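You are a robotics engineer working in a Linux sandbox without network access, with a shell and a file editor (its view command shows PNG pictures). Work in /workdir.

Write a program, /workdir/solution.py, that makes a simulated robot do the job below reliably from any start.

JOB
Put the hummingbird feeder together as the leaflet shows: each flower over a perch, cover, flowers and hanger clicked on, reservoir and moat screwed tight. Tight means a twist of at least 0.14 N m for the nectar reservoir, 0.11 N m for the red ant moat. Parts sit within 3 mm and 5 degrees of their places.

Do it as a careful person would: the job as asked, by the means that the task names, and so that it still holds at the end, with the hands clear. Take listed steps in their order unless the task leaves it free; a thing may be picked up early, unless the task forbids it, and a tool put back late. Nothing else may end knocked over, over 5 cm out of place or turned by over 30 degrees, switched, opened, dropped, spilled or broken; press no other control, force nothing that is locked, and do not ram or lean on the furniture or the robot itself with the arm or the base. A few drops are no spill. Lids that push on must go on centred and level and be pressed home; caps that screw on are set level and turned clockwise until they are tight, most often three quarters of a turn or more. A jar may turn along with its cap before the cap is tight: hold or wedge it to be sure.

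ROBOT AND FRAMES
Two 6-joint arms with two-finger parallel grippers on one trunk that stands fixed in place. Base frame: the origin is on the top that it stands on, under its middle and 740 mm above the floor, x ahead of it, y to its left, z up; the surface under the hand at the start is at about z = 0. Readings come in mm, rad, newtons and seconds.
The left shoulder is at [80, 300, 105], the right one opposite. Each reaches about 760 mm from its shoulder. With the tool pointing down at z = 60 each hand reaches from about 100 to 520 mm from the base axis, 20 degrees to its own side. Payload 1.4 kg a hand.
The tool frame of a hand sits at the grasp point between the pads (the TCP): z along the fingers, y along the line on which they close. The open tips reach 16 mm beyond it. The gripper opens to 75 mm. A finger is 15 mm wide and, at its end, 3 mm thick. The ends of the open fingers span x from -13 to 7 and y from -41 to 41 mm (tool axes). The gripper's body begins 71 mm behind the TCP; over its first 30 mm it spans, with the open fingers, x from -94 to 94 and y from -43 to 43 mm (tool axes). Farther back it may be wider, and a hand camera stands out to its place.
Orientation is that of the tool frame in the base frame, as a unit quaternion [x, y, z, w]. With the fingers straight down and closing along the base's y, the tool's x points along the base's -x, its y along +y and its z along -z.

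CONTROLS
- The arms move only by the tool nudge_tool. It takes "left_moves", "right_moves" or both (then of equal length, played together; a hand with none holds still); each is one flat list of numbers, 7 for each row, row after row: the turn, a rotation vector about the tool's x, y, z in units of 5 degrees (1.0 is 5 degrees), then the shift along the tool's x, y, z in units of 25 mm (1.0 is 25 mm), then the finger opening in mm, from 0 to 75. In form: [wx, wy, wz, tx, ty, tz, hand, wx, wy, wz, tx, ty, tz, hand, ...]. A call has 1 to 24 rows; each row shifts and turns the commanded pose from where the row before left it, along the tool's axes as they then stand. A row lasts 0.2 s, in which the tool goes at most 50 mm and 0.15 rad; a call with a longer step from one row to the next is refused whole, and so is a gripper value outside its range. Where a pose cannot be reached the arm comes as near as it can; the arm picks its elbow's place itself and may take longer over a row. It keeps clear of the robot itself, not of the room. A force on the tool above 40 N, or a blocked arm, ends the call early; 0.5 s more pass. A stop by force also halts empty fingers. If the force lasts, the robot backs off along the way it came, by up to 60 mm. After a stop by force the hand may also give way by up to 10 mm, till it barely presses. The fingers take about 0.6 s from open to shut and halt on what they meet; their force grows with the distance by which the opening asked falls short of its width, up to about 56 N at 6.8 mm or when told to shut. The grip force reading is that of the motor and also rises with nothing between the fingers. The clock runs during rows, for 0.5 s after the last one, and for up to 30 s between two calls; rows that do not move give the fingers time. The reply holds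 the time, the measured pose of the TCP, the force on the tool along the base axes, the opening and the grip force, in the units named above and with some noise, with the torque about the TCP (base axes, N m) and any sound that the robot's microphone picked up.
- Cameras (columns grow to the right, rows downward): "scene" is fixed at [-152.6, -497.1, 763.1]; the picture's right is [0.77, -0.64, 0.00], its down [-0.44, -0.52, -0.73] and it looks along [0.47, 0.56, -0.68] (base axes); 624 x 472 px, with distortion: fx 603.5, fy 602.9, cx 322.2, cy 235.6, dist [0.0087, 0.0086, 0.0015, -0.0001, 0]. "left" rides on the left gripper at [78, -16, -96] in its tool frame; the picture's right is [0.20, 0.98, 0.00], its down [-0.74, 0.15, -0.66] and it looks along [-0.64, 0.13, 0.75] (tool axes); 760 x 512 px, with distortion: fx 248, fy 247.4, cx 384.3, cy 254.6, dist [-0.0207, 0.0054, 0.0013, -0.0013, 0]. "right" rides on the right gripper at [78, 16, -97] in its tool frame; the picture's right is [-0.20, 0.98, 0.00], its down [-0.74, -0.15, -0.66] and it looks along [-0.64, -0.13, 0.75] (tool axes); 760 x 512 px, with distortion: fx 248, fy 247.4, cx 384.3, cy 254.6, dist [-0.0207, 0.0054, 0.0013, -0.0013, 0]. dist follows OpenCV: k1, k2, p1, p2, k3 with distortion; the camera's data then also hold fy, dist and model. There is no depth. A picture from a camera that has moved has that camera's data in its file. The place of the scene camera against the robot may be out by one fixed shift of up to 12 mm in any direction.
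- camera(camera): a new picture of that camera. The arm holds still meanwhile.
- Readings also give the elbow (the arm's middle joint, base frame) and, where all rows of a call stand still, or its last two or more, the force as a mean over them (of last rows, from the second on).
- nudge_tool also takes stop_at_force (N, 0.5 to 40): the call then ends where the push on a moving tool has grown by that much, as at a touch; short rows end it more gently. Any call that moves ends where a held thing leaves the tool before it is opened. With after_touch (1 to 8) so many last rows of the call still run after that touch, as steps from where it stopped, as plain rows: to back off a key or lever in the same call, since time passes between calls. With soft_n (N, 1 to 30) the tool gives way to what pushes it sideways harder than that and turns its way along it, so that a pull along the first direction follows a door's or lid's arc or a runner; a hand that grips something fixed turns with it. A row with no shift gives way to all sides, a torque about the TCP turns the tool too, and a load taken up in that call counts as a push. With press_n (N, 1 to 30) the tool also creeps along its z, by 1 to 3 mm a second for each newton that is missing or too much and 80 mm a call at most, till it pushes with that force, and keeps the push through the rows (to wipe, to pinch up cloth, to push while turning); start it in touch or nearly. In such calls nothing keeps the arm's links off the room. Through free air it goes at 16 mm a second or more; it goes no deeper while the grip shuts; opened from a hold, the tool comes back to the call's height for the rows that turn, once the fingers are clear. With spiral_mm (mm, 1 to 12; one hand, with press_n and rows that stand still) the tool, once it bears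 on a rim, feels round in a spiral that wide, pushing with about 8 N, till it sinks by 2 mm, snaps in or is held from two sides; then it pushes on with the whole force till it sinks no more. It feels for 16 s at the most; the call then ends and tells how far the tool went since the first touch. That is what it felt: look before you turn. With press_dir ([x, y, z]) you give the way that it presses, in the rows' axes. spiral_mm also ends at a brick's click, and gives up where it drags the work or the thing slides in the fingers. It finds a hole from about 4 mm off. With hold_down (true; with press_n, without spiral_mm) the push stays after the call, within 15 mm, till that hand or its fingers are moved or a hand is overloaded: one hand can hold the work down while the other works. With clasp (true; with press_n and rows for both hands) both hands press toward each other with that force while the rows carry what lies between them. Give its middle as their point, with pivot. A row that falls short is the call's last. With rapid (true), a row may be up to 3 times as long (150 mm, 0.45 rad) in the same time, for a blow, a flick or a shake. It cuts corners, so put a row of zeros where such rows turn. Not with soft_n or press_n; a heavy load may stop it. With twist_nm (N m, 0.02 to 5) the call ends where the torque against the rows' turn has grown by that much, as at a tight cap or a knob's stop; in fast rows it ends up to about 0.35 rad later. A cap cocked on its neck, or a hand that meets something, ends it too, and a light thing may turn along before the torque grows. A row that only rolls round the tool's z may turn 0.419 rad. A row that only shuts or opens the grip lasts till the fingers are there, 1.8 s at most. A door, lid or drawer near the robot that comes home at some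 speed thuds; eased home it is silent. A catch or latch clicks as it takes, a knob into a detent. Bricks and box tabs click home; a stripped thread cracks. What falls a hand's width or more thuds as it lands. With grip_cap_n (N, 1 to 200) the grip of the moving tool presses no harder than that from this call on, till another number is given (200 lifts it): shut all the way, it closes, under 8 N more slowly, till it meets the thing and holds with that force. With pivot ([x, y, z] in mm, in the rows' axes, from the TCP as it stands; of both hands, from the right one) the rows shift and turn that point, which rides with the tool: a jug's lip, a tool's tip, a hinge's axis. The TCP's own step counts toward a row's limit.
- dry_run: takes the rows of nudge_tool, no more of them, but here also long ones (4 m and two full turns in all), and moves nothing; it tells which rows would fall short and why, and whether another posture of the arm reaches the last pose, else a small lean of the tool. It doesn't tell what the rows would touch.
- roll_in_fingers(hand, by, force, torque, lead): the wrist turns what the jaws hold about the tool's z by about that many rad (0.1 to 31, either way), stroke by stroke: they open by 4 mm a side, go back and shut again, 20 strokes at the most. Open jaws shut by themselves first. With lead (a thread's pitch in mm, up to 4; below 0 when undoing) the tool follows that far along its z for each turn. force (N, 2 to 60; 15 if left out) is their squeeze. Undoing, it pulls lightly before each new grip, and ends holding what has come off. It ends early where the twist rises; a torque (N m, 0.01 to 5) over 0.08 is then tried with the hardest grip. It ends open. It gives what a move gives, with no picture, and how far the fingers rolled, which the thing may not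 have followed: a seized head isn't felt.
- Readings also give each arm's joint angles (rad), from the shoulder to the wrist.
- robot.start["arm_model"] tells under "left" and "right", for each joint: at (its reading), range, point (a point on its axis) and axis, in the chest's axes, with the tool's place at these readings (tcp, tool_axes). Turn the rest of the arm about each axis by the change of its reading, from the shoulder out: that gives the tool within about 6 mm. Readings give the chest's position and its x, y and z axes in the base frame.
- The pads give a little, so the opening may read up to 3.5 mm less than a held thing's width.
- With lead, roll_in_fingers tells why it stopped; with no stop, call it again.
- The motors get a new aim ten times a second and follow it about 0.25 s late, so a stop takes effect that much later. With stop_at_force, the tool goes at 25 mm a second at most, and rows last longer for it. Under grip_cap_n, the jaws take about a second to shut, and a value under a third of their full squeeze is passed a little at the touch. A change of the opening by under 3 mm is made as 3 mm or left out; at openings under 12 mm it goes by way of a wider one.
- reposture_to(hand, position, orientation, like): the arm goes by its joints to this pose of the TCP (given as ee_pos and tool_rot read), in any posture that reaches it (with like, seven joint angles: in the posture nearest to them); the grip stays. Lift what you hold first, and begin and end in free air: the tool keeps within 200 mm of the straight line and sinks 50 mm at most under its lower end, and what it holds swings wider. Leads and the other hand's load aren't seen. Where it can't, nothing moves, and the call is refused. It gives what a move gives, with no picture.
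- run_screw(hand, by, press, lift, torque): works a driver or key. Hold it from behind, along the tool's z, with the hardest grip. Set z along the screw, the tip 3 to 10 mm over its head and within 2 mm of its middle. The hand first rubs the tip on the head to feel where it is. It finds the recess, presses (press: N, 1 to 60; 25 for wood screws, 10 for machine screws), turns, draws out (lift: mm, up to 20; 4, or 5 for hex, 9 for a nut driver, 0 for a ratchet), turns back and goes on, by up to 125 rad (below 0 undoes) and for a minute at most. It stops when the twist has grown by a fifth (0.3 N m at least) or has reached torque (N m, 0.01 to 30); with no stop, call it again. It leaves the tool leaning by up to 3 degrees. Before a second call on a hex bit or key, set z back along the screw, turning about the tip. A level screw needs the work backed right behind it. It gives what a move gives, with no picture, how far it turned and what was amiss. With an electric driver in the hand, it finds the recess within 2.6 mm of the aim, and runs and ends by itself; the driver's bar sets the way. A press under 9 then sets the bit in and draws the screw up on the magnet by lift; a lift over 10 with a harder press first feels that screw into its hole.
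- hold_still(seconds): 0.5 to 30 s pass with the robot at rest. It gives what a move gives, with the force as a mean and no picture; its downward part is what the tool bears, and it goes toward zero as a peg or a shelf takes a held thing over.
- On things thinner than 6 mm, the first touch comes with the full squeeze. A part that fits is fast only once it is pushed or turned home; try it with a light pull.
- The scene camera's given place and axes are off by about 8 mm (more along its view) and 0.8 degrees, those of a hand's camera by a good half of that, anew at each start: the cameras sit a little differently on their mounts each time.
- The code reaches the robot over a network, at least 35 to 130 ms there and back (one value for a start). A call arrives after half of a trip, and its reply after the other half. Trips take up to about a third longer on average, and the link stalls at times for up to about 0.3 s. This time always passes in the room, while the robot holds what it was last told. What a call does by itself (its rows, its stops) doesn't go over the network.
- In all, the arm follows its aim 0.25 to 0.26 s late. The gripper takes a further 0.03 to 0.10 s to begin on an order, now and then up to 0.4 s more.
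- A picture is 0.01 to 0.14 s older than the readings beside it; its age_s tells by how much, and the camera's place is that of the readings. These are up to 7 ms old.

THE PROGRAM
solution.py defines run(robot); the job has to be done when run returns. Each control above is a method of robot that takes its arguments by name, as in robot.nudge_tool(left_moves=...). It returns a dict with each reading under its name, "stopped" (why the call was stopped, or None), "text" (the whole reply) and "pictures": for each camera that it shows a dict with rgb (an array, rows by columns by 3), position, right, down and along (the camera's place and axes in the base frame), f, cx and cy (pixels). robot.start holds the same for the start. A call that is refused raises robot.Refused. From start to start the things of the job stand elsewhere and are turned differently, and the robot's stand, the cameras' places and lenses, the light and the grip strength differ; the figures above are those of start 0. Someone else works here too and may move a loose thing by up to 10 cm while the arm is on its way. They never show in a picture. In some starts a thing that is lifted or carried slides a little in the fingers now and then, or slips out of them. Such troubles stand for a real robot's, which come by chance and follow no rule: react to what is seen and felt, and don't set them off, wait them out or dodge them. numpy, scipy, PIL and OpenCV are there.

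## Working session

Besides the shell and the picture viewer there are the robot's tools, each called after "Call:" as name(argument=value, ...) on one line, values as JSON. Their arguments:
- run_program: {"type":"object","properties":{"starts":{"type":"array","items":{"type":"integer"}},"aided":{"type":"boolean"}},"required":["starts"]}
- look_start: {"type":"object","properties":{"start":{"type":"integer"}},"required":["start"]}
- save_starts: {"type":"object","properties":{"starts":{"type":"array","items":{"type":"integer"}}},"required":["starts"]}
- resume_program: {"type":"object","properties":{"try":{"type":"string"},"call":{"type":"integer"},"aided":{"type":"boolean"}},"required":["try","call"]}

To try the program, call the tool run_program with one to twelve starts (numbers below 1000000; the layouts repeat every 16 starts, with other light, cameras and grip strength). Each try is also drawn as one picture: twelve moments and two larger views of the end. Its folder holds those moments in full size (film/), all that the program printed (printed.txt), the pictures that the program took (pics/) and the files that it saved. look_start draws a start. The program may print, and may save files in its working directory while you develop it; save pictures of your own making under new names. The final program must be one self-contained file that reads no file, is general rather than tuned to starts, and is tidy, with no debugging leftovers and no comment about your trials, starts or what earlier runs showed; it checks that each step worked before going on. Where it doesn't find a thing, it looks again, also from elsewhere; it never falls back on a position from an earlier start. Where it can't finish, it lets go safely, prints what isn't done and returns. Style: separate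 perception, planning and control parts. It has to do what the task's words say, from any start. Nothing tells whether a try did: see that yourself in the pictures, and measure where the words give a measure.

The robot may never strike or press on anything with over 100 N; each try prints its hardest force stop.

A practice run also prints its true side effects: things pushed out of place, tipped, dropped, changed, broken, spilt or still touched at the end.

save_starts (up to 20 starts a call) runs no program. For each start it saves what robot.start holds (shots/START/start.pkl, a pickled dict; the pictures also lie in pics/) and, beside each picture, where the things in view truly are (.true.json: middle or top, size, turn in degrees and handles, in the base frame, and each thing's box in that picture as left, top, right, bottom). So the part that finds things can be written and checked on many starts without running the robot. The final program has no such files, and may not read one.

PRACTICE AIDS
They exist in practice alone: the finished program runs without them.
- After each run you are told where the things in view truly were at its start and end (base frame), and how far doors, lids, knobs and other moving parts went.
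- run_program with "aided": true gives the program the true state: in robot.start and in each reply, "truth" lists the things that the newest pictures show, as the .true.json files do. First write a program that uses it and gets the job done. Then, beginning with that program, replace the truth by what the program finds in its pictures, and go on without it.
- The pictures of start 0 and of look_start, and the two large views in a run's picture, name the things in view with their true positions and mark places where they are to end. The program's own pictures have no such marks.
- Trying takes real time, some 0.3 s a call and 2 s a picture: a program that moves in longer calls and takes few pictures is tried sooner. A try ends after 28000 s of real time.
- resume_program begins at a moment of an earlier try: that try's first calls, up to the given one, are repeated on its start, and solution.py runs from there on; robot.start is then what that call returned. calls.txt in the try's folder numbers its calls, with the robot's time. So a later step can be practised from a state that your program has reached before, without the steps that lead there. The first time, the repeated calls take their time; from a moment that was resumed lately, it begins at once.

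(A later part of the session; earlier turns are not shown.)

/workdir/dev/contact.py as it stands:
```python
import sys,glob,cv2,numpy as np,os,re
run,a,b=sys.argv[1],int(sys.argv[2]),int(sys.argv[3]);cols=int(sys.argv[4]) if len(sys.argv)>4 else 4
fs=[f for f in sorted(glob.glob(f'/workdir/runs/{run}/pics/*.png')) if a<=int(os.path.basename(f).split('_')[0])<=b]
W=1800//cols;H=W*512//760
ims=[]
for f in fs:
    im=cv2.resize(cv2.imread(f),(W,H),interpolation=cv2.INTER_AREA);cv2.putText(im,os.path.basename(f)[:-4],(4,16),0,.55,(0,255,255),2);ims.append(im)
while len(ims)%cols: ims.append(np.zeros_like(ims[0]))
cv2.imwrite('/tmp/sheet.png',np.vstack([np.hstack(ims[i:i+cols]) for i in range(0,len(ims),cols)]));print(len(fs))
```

View /workdir/runs/085_start200/film.png

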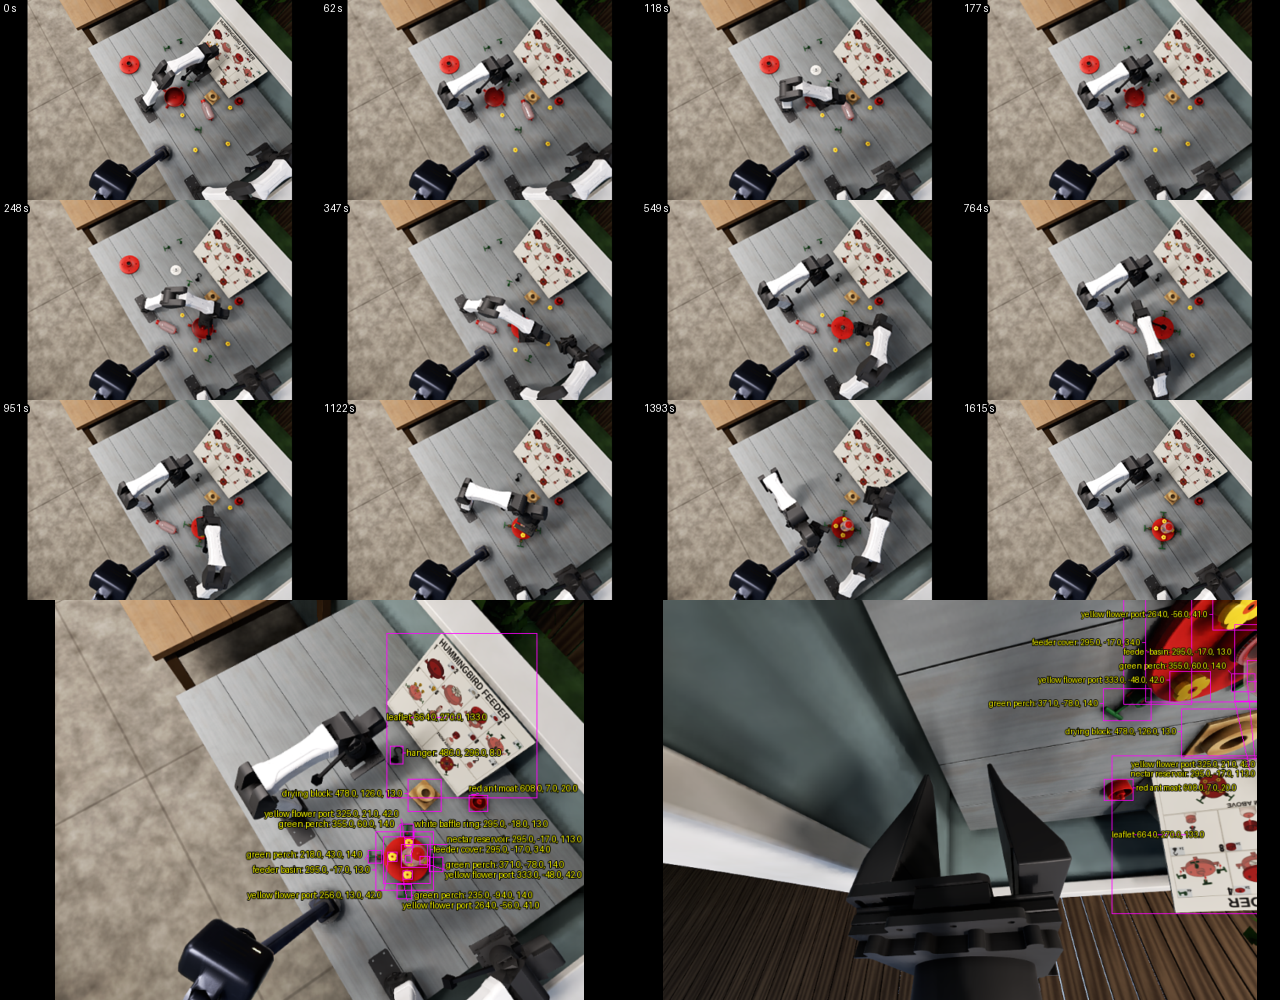

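```bash
cd /workdir && cat runs/085_start200/printed.txt | head -40 && ls runs/085_start200/pics | sed -n '1,5p' && python3 dev/contact.py 085_start200 497 540 4 && cat src/55_world.py
```

```text
Trying again: the cover didn't show plainly.
Trying again: the perch didn't show plainly.
Trying again: the perch or the feeder has shifted.
Trying again: the reservoir didn't show plainly.
Trying again: the reservoir is no longer on the feeder.
Trying again: no reservoir in sight.
Trying again: no reservoir in sight.
Trying again: no reservoir in sight.
Trying again: no reservoir in sight.
Trying again: no reservoir in sight.
Trying again: no reservoir in sight.
Trying again: the left arm fell short.
Trying again: no reservoir in sight.
Trying again: no reservoir in sight.
Trying again: no reservoir in sight.
Trying again: no reservoir in sight.
Trying again: no reservoir in sight.
Trying again: no reservoir in sight.
Trying again: no reservoir in sight.
Giving up: no reservoir in sight. Not done: reservoir, moat, hanger.
000_left.json
000_left.png
000_right.json
000_right.png
000_scene.json
14
# ======================================================================================
# Perception: the world as the cameras show it
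# ======================================================================================

ON_TABLE = np.array([0.004, 0.004, 0, 0, 0, 0.15])
GLIDE = np.array([0, 0, 0.1, 4, 4, 0])
SLIDE = np.array([0.03, 0.08, 0.03, 3, 0.5, 3])


class Body(Placement):
    """A thing on the table, in a hand, or fitted on the basin."""

    def __init__(self, belief, kind):
        super().__init__(belief, np.eye(4), np.zeros((6, 6)))
        self.kind = kind
        self.confirmed = False       # a hand camera has matched its outline
        self.turn_known = kind is not COVER
        self.seen = False            # its outline matched in the newest picture
        self.absent = False          # its colour was not where it should have shown in the newest picture
        self.unsettled = False       # let go on the feeder and not yet measured there
        self.fast = False            # clicked on, pushed home or screwed tight
        self.grip = None             # with which it was last taken
        self.attempts = 0            # to put it on, since then
        self.presses = 0             # how often it was pressed since then

    @property
    def middle(self):
        return apply(self.world, self.kind.shape.middle)

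    @property
    def root(self):
        return self.parent.root if isinstance(self.parent, Body) and not self.unsettled else self

    def pivot(self, pose=None):
        """The frame about which it would slide: the tool's in a hand, else upright at its middle."""
        if isinstance(self.parent, ArmModel):
            return self.parent.world
        return shift(apply(self.world if pose is None else pose, self.kind.shape.middle))

    def anchor(self, parent, pose, deviations):
        """Puts it afresh at a pose in the world, riding on a parent from now on."""
        self.parent, self.pose = parent, rigid(inverse(parent.world) @ pose if parent else pose)
        self.belief.loosen(self.span, spread_about(pose, self.pivot(), deviations), keep=0)

    def constrain(self, pose, deviations):
        """Takes in that it has a certain pose on its parent, which may move the parent as well."""
        def measure():
            rows = np.zeros((6, len(self.belief.cov)))
            rows[:, self.span] = np.diag(1 / deviations)
            return rows, to_twist(inverse(self.pose) @ pose) / deviations
        self.belief.fuse(measure)

    def play(self):
        """Covariance of what may have happened to it unnoticed."""
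        if self.unsettled:
            return spread_about(self.world, self.pivot(), [0.05, 0.05, 0.05, 1.5, 1.5, 2])
        return spread_about(self.world, self.pivot(), SLIDE if self.parent else GLIDE)


class Floor:
    """The stretch of table that is known to have no wall on it, and where it is still worth searching."""

    def __init__(self, spheres):
        self.corners = np.zeros((0, 2))
        self.extend(spheres[:, :2], spheres[:, 3])
        places = lattice(np.arange(-60, 841, 40), np.arange(-1000, 1001, 40), [10])
        self.places = places[within_reach(places, 780)]
        self.interest = np.where(within_reach(self.places, 560), 1, 0.4)

    def extend(self, centres, radii):
        points = centres[:, None, :2] + np.multiply.outer(np.broadcast_to(radii, len(centres)), circle(8))
        hull = ConvexHull(np.r_[self.corners, points.reshape(-1, 2)])
        self.corners, self.sides = hull.points[hull.vertices], hull.equations

    def beyond(self, points):
        return (points[..., :2] @ self.sides[:, :2].T + self.sides[:, 2]).max(-1)

    def searched(self, view):
        shown = view.unhidden(self.places[None], view.free_depths([]))[0]
        self.interest *= 1 - 0.85 * shown * ramp(-norm(self.places - view.eye), -560, -360)

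    def suspect(self, place):
        self.interest += 5 * np.exp(-0.5 * (norm(self.places[:, :2] - place[:2]) / 80) ** 2)


class World:
    """Keeps track of the arms and of all things, picture by picture."""

    def __init__(self, start):
        self.belief, self.bodies, self.random = Belief(), [], np.random.default_rng(0)
        self.arms = {side: ArmModel(self.belief, side, start) for side in SIDES}
        self.floor = Floor(np.vstack([POLE_SPHERES[:2]] + [arm.spheres(fingers=True) for arm in self.arms.values()]))
        self.sizes = {kind: Size(self.belief, kind) for kind in (LEAFLET, *SMALL_THINGS)}
        self.feeder = None   # the basin, once it stands at the work spot
        self.decoys = []     # things that were sighted but didn't bear a close look
        self.fallen = set()  # the kinds of which one was lost or missed, and may have toppled
        self.hands = {side: Placement(self.belief, np.eye(4), np.zeros((6, 6)), arm) for side, arm in self.arms.items()}
        pictures = {name: Picture(name, start["pictures"][name]) for name in ("scene", *SIDES)}
        self.cameras = {"scene": Placement(self.belief, pictures["scene"].stated_pose,
                                           variances([0.9 * DEG] * 3, [10, 10, 14]))}
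        self.finger_fits = dict.fromkeys(SIDES, 0)
        for side, arm in self.arms.items():
            mount = inverse(nominal_base(side) @ forward(arm.motors)) @ pictures[side].stated_pose
            self.cameras[side] = Placement(self.belief, mount, variances([0.5 * DEG] * 3, [3, 3.5, 6]), arm)
        for name, picture in pictures.items():
            self.observe(picture)

    def of_kind(self, kind):
        return [body for body in self.bodies if body.kind is kind]

    def missing(self):
        return [kind for kind in (LEAFLET, *SMALL_THINGS)
                if sum(body.confirmed for body in self.of_kind(kind)) < kind.count]

    def carried_by(self, parent):
        """The things that ride on an arm or on a thing, directly or not."""
        riders = [body for body in self.bodies if body.parent is parent]
        return riders + [rider for body in riders for rider in self.carried_by(body)]

    def is_covered(self):
        """Whether the cover sits on the basin and hides what is in it."""
        return any(isinstance(cover.parent, Body) for cover in self.of_kind(COVER))

    def forget(self, body):
        self.bodies.remove(body)
        if body.confirmed:
            self.floor.suspect(body.middle)
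            self.fallen.add(body.kind)

    def dismiss(self, body):
        self.forget(body)
        self.decoys.append(body)

    def reconsider(self, kind):
        """Gives the dismissed sightings of a kind another chance."""
        for body in [body for body in self.decoys if body.kind is kind]:
            self.decoys.remove(body)
            self.floor.suspect(body.middle)

    def jolt_feeder(self):
        """Expects that the feeder may have slid under a hand."""
        self.belief.loosen(self.feeder.span, self.feeder.play() / 2)

    def uncertainty(self, body, other):
        """Deviation of a body's middle relative to another placement, in its worst direction."""
        rows = (adjoint(shift(-body.kind.shape.middle)) @ body.seen_from(other)[1])[3:]
        return np.sqrt(np.linalg.eigvalsh(rows @ self.belief.cov @ rows.T)[-1])

    def view(self, picture, evidence=None):
        """The view of a picture. Its solids are the bodies, then fingers, palms and base plates."""
        solids = [(body.kind.shape, body.world) for body in self.bodies]
        solids += [(hand_shapes(side, round(max(arm.width, 1), 1))[piece], arm.world)
                   for piece in (0, 1) for side, arm in self.arms.items()]
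        solids += [(PLATE, arm.base.world) for arm in self.arms.values()]
        spheres = [POLE_SPHERES] + [arm.spheres() for side, arm in self.arms.items() if side != picture.camera]
        if picture.camera in SIDES:
            spheres.append(self.arms[picture.camera].spheres()[:UPPER_SPHERES])
        view = View(picture, self.cameras[picture.camera].world, solids, np.vstack(spheres) + [0, 0, 0, 3], evidence)
        view.bodies, view.kinds = list(self.bodies), [body.kind for body in self.bodies] + [None] * 6
        return view

    def observe(self, picture):
        """Takes in a picture: corrects the arm and the things, and looks for what isn't where it was."""
        side, view = picture.camera, self.view(picture)
        if side in SIDES and self.finger_fits[side] < 4 and self.arms[side].width > 60:
            self.fit_fingers(view)
            view = self.view(picture, view.evidence)
        camera = self.cameras[side].jacobian()[:3]
        if side not in SIDES or np.trace(camera @ self.belief.cov @ camera.T) > (1.6 * DEG) ** 2:
            self.register(view)
            view = self.view(picture, view.evidence)
        doubted = self.follow(view)
        if doubted or self.missing():
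            self.discover(self.view(picture, view.evidence), doubted)
        if side in SIDES:
            self.floor.searched(view)
        for body in self.bodies:
            if body.seen and body.confirmed and not body.parent:
                self.floor.extend(apply(body.world, body.kind.shape.vertices), 0 if body.kind is LEAFLET else 35)

    # Measurements

    def apparent(self, thing, camera):
        """The pose in a camera's frame at which a thing's model looks as the thing does, and its jacobian."""
        pose, jacobian = thing.seen_from(camera)
        if isinstance(thing, Body):
            size, sight = self.sizes[thing.kind], apply(pose, thing.kind.shape.middle)
            jacobian[3:, size.span.start] = -sight @ pose[:3, :3]
            pose = shift(-size.excess * sight) @ pose
        return pose, jacobian

    def outline_measure(self, camera, members, fit):
        def measure():
            poses, jacobians = zip(*[self.apparent(member, camera) for member in members])
            twists = np.concatenate([to_twist(inverse(pose) @ fitted) for pose, fitted in zip(poses, fit.poses)])
            return fit.rows @ np.vstack(jacobians), fit.rows @ twists + fit.offsets
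        return measure

    def bearing_measure(self, view, body, sighting, looseness=1.0):
        """The direction in which a body's middle was sighted."""
        camera, middle = self.cameras[view.picture.camera], body.kind.shape.middle
        sighted = apply(view.from_world, sighting.middle)
        across = np.linalg.svd(sighted[None])[2][1:]
        noise = looseness * (1.5 + 0.06 * body.kind.shape.radius + norm(sighted) / view.picture.focal[0])

        def measure():
            pose, jacobian = body.seen_from(camera)
            rows = across @ pose[:3, :3] @ (adjoint(shift(-middle)) @ jacobian)[3:]
            return rows / noise, -across @ apply(pose, middle) / noise
        return measure

    def fuse(self, measures):
        if measures:
            self.belief.fuse(lambda: map(np.concatenate, zip(*[measure() for measure in measures])))

    def fit_fingers(self, view):
        """The fingers' outline tells how the camera sits on the hand."""
        side = view.picture.camera
        camera, hand, index = self.cameras[side], self.hands[side], len(view.bodies) + list(SIDES).index(side)
        jacobian = hand.seen_from(camera)[1]
        solids = list(view.solids)
        for reach in (14, 8) if not self.finger_fits[side] else (4,):
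            fit = fit_outlines(view, solids, view.kinds, [index], 9 * jacobian @ self.belief.cov @ jacobian.T, reach)
            solids[index], solids[index + 2] = (solids[index][0], fit.poses[0]), (solids[index + 2][0], fit.poses[0])
        if fit.support[0] > SUPPORTED:
            self.finger_fits[side] += 1
            self.fuse([self.outline_measure(camera, [hand], fit)])

    def register(self, view):
        """Finds the camera's place roughly, by pairing sightings with the things known so far."""
        loose = [body for body in view.bodies if not body.parent and not self.carried_by(body)]
        ignored = [view.bodies.index(body) for body in loose if body.kind is not LEAFLET]
        sightings = [sighting for sighting in distinct(find_things(view, {body.kind for body in loose} - {LEAFLET},
                                                                   ignored)) if sighting.score > 0.6][:16]
        if self.of_kind(LEAFLET):
            sightings = [found for found in [find_leaflet(view, ignored)] if found.score > 1.5] + sightings
        options = [(number, body) for number, sighting in enumerate(sightings) for body in loose
                   if (body.kind is sighting.kind or {body.kind, sighting.kind} == {BASIN, COVER})
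                   and norm(body.middle - sighting.middle) < 60 + 0.25 * norm(sighting.middle - view.eye)]
        if not options:
            return
        measures = [self.bearing_measure(view, body, sightings[number], 1.5) for number, body in options]
        rows, misfit = map(np.concatenate, zip(*[measure() for measure in measures]))
        cov = rows @ self.belief.cov @ rows.T + np.eye(len(rows))

        def cost(chosen):
            picked = (2 * np.array(chosen, int)[:, None] + [0, 1]).ravel()
            return surprise(cov[np.ix_(picked, picked)], misfit[picked]) - sum(
                7 if options[k][1].kind is sightings[options[k][0]].kind else 5 for k in chosen)
        beam = [()]
        for number in range(len(sightings)):
            beam += [chosen + (k,) for chosen in beam for k, (other, body) in enumerate(options)
                     if other == number and all(options[taken][1] is not body for taken in chosen)]
            beam = sorted(beam, key=cost)[:25]
        self.fuse([measures[k] for k in beam[0]])

    # Following known things

    def size_in(self, view, thing):
        """A thing's radius in pixels."""
        return thing.kind.shape.radius * view.picture.focal[0] / norm(thing.middle - view.eye)

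    def fit_group(self, view, root, members, motion=np.eye(4), play=1, reach=4):
        """Fits a thing and what sits on it, starting from their expected poses moved by a motion."""
        camera = self.cameras[view.picture.camera]
        jacobian = np.vstack([self.apparent(member, camera)[1] for member in members])
        prior = jacobian @ self.belief.cov @ jacobian.T
        turned_by = np.sqrt(np.trace(prior[3:6, 3:6])) * view.picture.focal[0] / norm(root.middle - view.eye)
        prior = 4 * prior + play * jacobian[:, root.span] @ root.play() @ jacobian[:, root.span].T
        solids = [(shape, view.from_world @ motion @ view.camera @ pose if body and body.root is root else pose)
                  for (shape, pose), body in zip(view.solids, view.bodies + [None] * 6)]
        reach = min(max(round(2 * turned_by), reach), np.clip(self.size_in(view, root) // 2, 4, 12))
        return fit_outlines(view, solids, view.kinds, [view.bodies.index(member) for member in members], prior, reach)

    def refit_group(self, view, root, members):
        """Fits a thing near its expected pose. The farther it is taken to have moved, the better it has to fit."""
        fit = self.fit_group(view, root, members, play=not isinstance(root.parent, ArmModel))
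        for reach in (4, 9) if isinstance(root.parent, ArmModel) else (9,):
            if fit.overall < 0.85:
                wider = self.fit_group(view, root, members, reach=reach)
                fit = wider if wider.overall > max(fit.overall + 0.08, CONVINCING) else fit
        return fit

    def search_group(self, view, root, members):
        """Looks farther round for a thing in a hand or for the feeder. Returns a motion and a fit."""
        held = isinstance(root.parent, ArmModel)
        free_depths = view.free_depths([index for index, body in enumerate(view.bodies) if body.root is root])
        spreads = [3 * SLIDE, 8 * SLIDE] if held else [np.array([0.1, 0.1, 0.2, 4, 4, 7])] if root.unsettled else [
            3 * GLIDE, 14 * GLIDE]
        for spread in spreads:
            motion = colour_search(view, [(member.kind, member.world) for member in members], root.pivot(), spread,
                                   free_depths, self.random)
            fit = self.fit_group(view, root, members, motion)
            if fit.overall > CONVINCING:
                return motion, fit
        return None, None

    def follow(self, view):
        """Measures the things that should show. Returns those that don't seem to be in their places."""
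        camera, near = self.cameras[view.picture.camera], view.picture.camera in SIDES
        groups, doubted = {}, []
        for index, body in enumerate(view.bodies):
            body.seen = False
            if body.kind is BAFFLE and self.is_covered():
                continue
            pixels, share = view.presence(index, body.kind)
            size = self.size_in(view, body)
            body.absent = pixels > max(60, 0.4 * size ** 2) and share < 0.3 and body.kind is not LEAFLET
            if near and size > 9 and pixels > max(80, 0.25 * size ** 2):
                groups.setdefault(body.root, []).append(body)
            elif body.absent and not body.parent:
                doubted.append(body)
        measures = {}
        for root, members in groups.items():
            fit = self.refit_group(view, root, members)
            if fit.overall < CONVINCING or any(member.absent for member in members):
                if root.parent or self.carried_by(root):
                    motion, found = self.search_group(view, root, members)
                    if found and found.overall > fit.overall + 0.1:
                        fit = found
                        root.pose = root.pose @ inverse(root.world) @ motion @ root.world
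                        self.belief.loosen(root.span, 4 * root.play())
                elif root.kind is not LEAFLET:
                    doubted.append(root)
                    continue
            for member, support in zip(members, fit.support):
                member.seen = support > SUPPORTED
                member.absent &= not member.seen
            if fit.rows.any():
                measures[root] = self.outline_measure(camera, members, fit)
        if measures:
            self.explain(measures, self.arms[view.picture.camera])
            self.fuse(list(measures.values()))
        for body in view.bodies:
            if body.seen and not body.confirmed:
                doubted.append(body)
            if body.seen and body.kind is COVER and not self.carried_by(body):
                self.index_cover(view, body)
        return doubted

    def explain(self, measures, arm):
        """Loosens the things that must have moved, or the arm if it must have given way."""
        rows, misfit = map(np.concatenate, zip(*[measure() for measure in measures.values()]))
        cov = rows @ self.belief.cov @ rows.T + np.eye(len(rows))
        causes = [(root.span, root.play()) for root in measures] + [(arm.slop_span, variances(6 * arm.SLOP))]
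        while causes:
            widened = [cov + rows[:, span] @ play @ rows[:, span].T for span, play in causes]
            best = np.argmin([surprise(option, misfit) for option in widened])
            if surprise(widened[best], misfit) + 3 > surprise(cov, misfit):
                break
            cov = widened[best]
            self.belief.loosen(*causes.pop(best))

    def index_cover(self, view, cover):
        """The cover's outline is round; its spigots tell how it is turned."""
        turn = cover_turn(self.view(view.picture, view.evidence), cover.world)
        if turn is not None and (not cover.turn_known or abs(turn) > 2.5 * DEG):
            cover.pose, cover.turn_known = cover.pose @ spin(turn), True
            self.belief.loosen(cover.span, variances([0, 0, 3 * DEG, 0, 0, 0]))
            fit = self.fit_group(self.view(view.picture, view.evidence), cover.root, [cover], play=0)
            self.fuse([self.outline_measure(self.cameras[view.picture.camera], [cover], fit)])

    # Finding things anew

    def sight(self, view, kinds, ignored):
        """Sightings on the table, and of small parts that may have fallen onto the cover. The best come first."""
        sightings = find_things(view, kinds, ignored, self.fallen)
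        for cover in self.of_kind(COVER) * self.is_covered():
            deck = apply(cover.world, COVER_DECK * UP)
            sightings += [sighting for sighting in find_things(view, kinds & self.fallen & {PERCH, FLOWER, HANGER},
                                                               ignored, self.fallen, deck[Z])
                          if norm((sighting.middle - deck)[:2]) < COVER.shape.high[X]]
        return sorted(sightings, key=lambda sighting: -sighting.score)

    def check_sighting(self, view, sighting, ignored):
        """Fits a sighted thing to the edges."""
        kept = [index for index in range(len(view.solids)) if index not in ignored]
        solids = [view.solids[index] for index in kept] + [(sighting.kind.shape, view.from_world @ sighting.pose)]
        camera = adjoint(inverse(solids[-1][1])) @ self.cameras[view.picture.camera].jacobian()
        prior = camera @ self.belief.cov @ camera.T + spread_about(sighting.pose, shift(sighting.middle),
                                                                   GLIDE + 3 * ON_TABLE)
        return fit_outlines(view, solids, [view.kinds[index] for index in kept] + [sighting.kind], [len(kept)], prior,
                            np.clip(self.size_in(view, sighting) // 5, 3, 10))

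    def nudge_sighting(self, view, sighting, ignored):
        """Shadows bias a sighting, so poses round it may fit the edges better."""
        for spread in np.tile([0.2, 1, 1], 4):
            if not 0.25 < sighting.fit.support[0] < 0.8:
                break
            fitted = view.camera @ sighting.fit.poses[0]
            turn, x, y = self.random.normal(size=3) * spread * [0.15, 4, 4]
            middle = apply(fitted, sighting.kind.shape.middle)[:2] + [x, y]
            pose = (shift(middle) @ spin(turn + heading(fitted @ inverse(sighting.pose))) @ shift(-sighting.middle[:2])
                    @ sighting.pose)
            fit = self.check_sighting(view, replace(sighting, pose=pose), ignored)
            if fit.support[0] > sighting.fit.support[0]:
                sighting.pose, sighting.fit = pose, fit

    def discover(self, view, doubted):
        """Looks for missing and doubted things among the colours that nothing known accounts for."""
        camera, near = self.cameras[view.picture.camera], view.picture.camera in SIDES
        open_cases = [body for body in view.bodies if (body in doubted or not body.confirmed)
                      and body.kind is not LEAFLET and not self.carried_by(body)]
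        ignored = [view.bodies.index(body) for body in open_cases]
        if not self.of_kind(LEAFLET):
            sighting = find_leaflet(view, ignored)
            if sighting.score > 1.8:
                self.bodies.append(Body(self.belief, LEAFLET))
                self.bodies[-1].anchor(None, sighting.pose, ON_TABLE + [0, 0, 0.06, 80, 80, 0])
                self.fuse([self.bearing_measure(view, self.bodies[-1], sighting, 0.5)])
                view = self.view(view.picture, view.evidence)
        for leaflet in self.of_kind(LEAFLET):
            leaflet.confirmed |= leaflet.seen
        settled = [body for body in view.bodies if body not in open_cases]
        kinds = {body.kind for body in doubted} | set(self.missing())
        kinds |= {BASIN, COVER} if kinds & {BASIN, COVER} else set()
        sightings = [sighting for sighting in self.sight(view, kinds - {LEAFLET}, ignored) if sighting.score > 0.55
                     and not any(same_place(sighting, body) for body in settled if not body.parent and body.seen)][:32]
        large = [sighting for sighting in sightings if self.size_in(view, sighting) > (9 if near else 16)]
        for sighting in large:
            sighting.fit = self.check_sighting(view, sighting, ignored)
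        for sighting in sorted(large, key=lambda sighting: -sighting.rating)[:3 * near]:
            self.nudge_sighting(view, sighting, ignored)
        for sighting in large:
            sighting.score = sighting.rating
        for sighting in distinct(sorted(sightings, key=lambda sighting: -sighting.score)):
            sure = (near and sighting.fit is not None and sighting.fit.support[0] > 0.72 and sighting.score > 0.7
                    and norm(sighting.middle - view.eye) < (480 if sighting.kind is HANGER else 700))
            decoy = any(body.kind is sighting.kind and norm(body.middle - sighting.middle) < 40 for body in self.decoys)
            if sighting.score < (0.8 if decoy else 0.66) or decoy and not sure:
                continue
            body = self.identify(sighting, open_cases, doubted, sure)
            if body is None:
                continue
            if body in open_cases:
                open_cases.remove(body)
            if body.seen and norm(body.middle - sighting.middle) < 6 and not body.confirmed:
                body.confirmed = sure
            elif sure:
                body.anchor(None, sighting.pose, ON_TABLE + [0, 0, 0.3, 60, 60, 0])
                body.confirmed, body.seen, body.absent, body.turn_known = True, True, False, body.kind is not COVER
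                self.fuse([self.outline_measure(camera, [body], sighting.fit)])
            elif body.absent or norm(body.middle - sighting.middle) > 8 + 2 * self.uncertainty(body, camera):
                body.anchor(None, sighting.pose, ON_TABLE + [0, 0, 0.2, 80, 80, 0])
                body.confirmed, body.absent, body.turn_known = False, False, body.kind is not COVER
                self.fuse([self.bearing_measure(view, body, sighting)])
        for body in open_cases:
            complete = body.kind not in self.missing()
            displaced = any(other.seen and not other.parent and same_place(body, other) for other in self.bodies
                            if other not in open_cases)
            if body.absent or (not body.confirmed and (complete or displaced)):
                self.forget(body)

    def identify(self, sighting, open_cases, doubted, sure):
        """The known thing that a sighting most likely is, or a new one if one of its kind is missing."""
        def distance(body):
            return norm(body.middle - sighting.middle)
        rivals = sorted((body for body in open_cases if body.kind is sighting.kind), key=distance)
        for body in rivals:
            if distance(body) < (140 if body in doubted and body.confirmed and (sure or body.absent) else 35):
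                return body
        if sighting.kind not in self.missing() or len(rivals) > sighting.kind.count + 1 and not sure:
            return None
        self.bodies.append(Body(self.belief, sighting.kind))
        self.bodies[-1].absent = True
        return self.bodies[-1]
```

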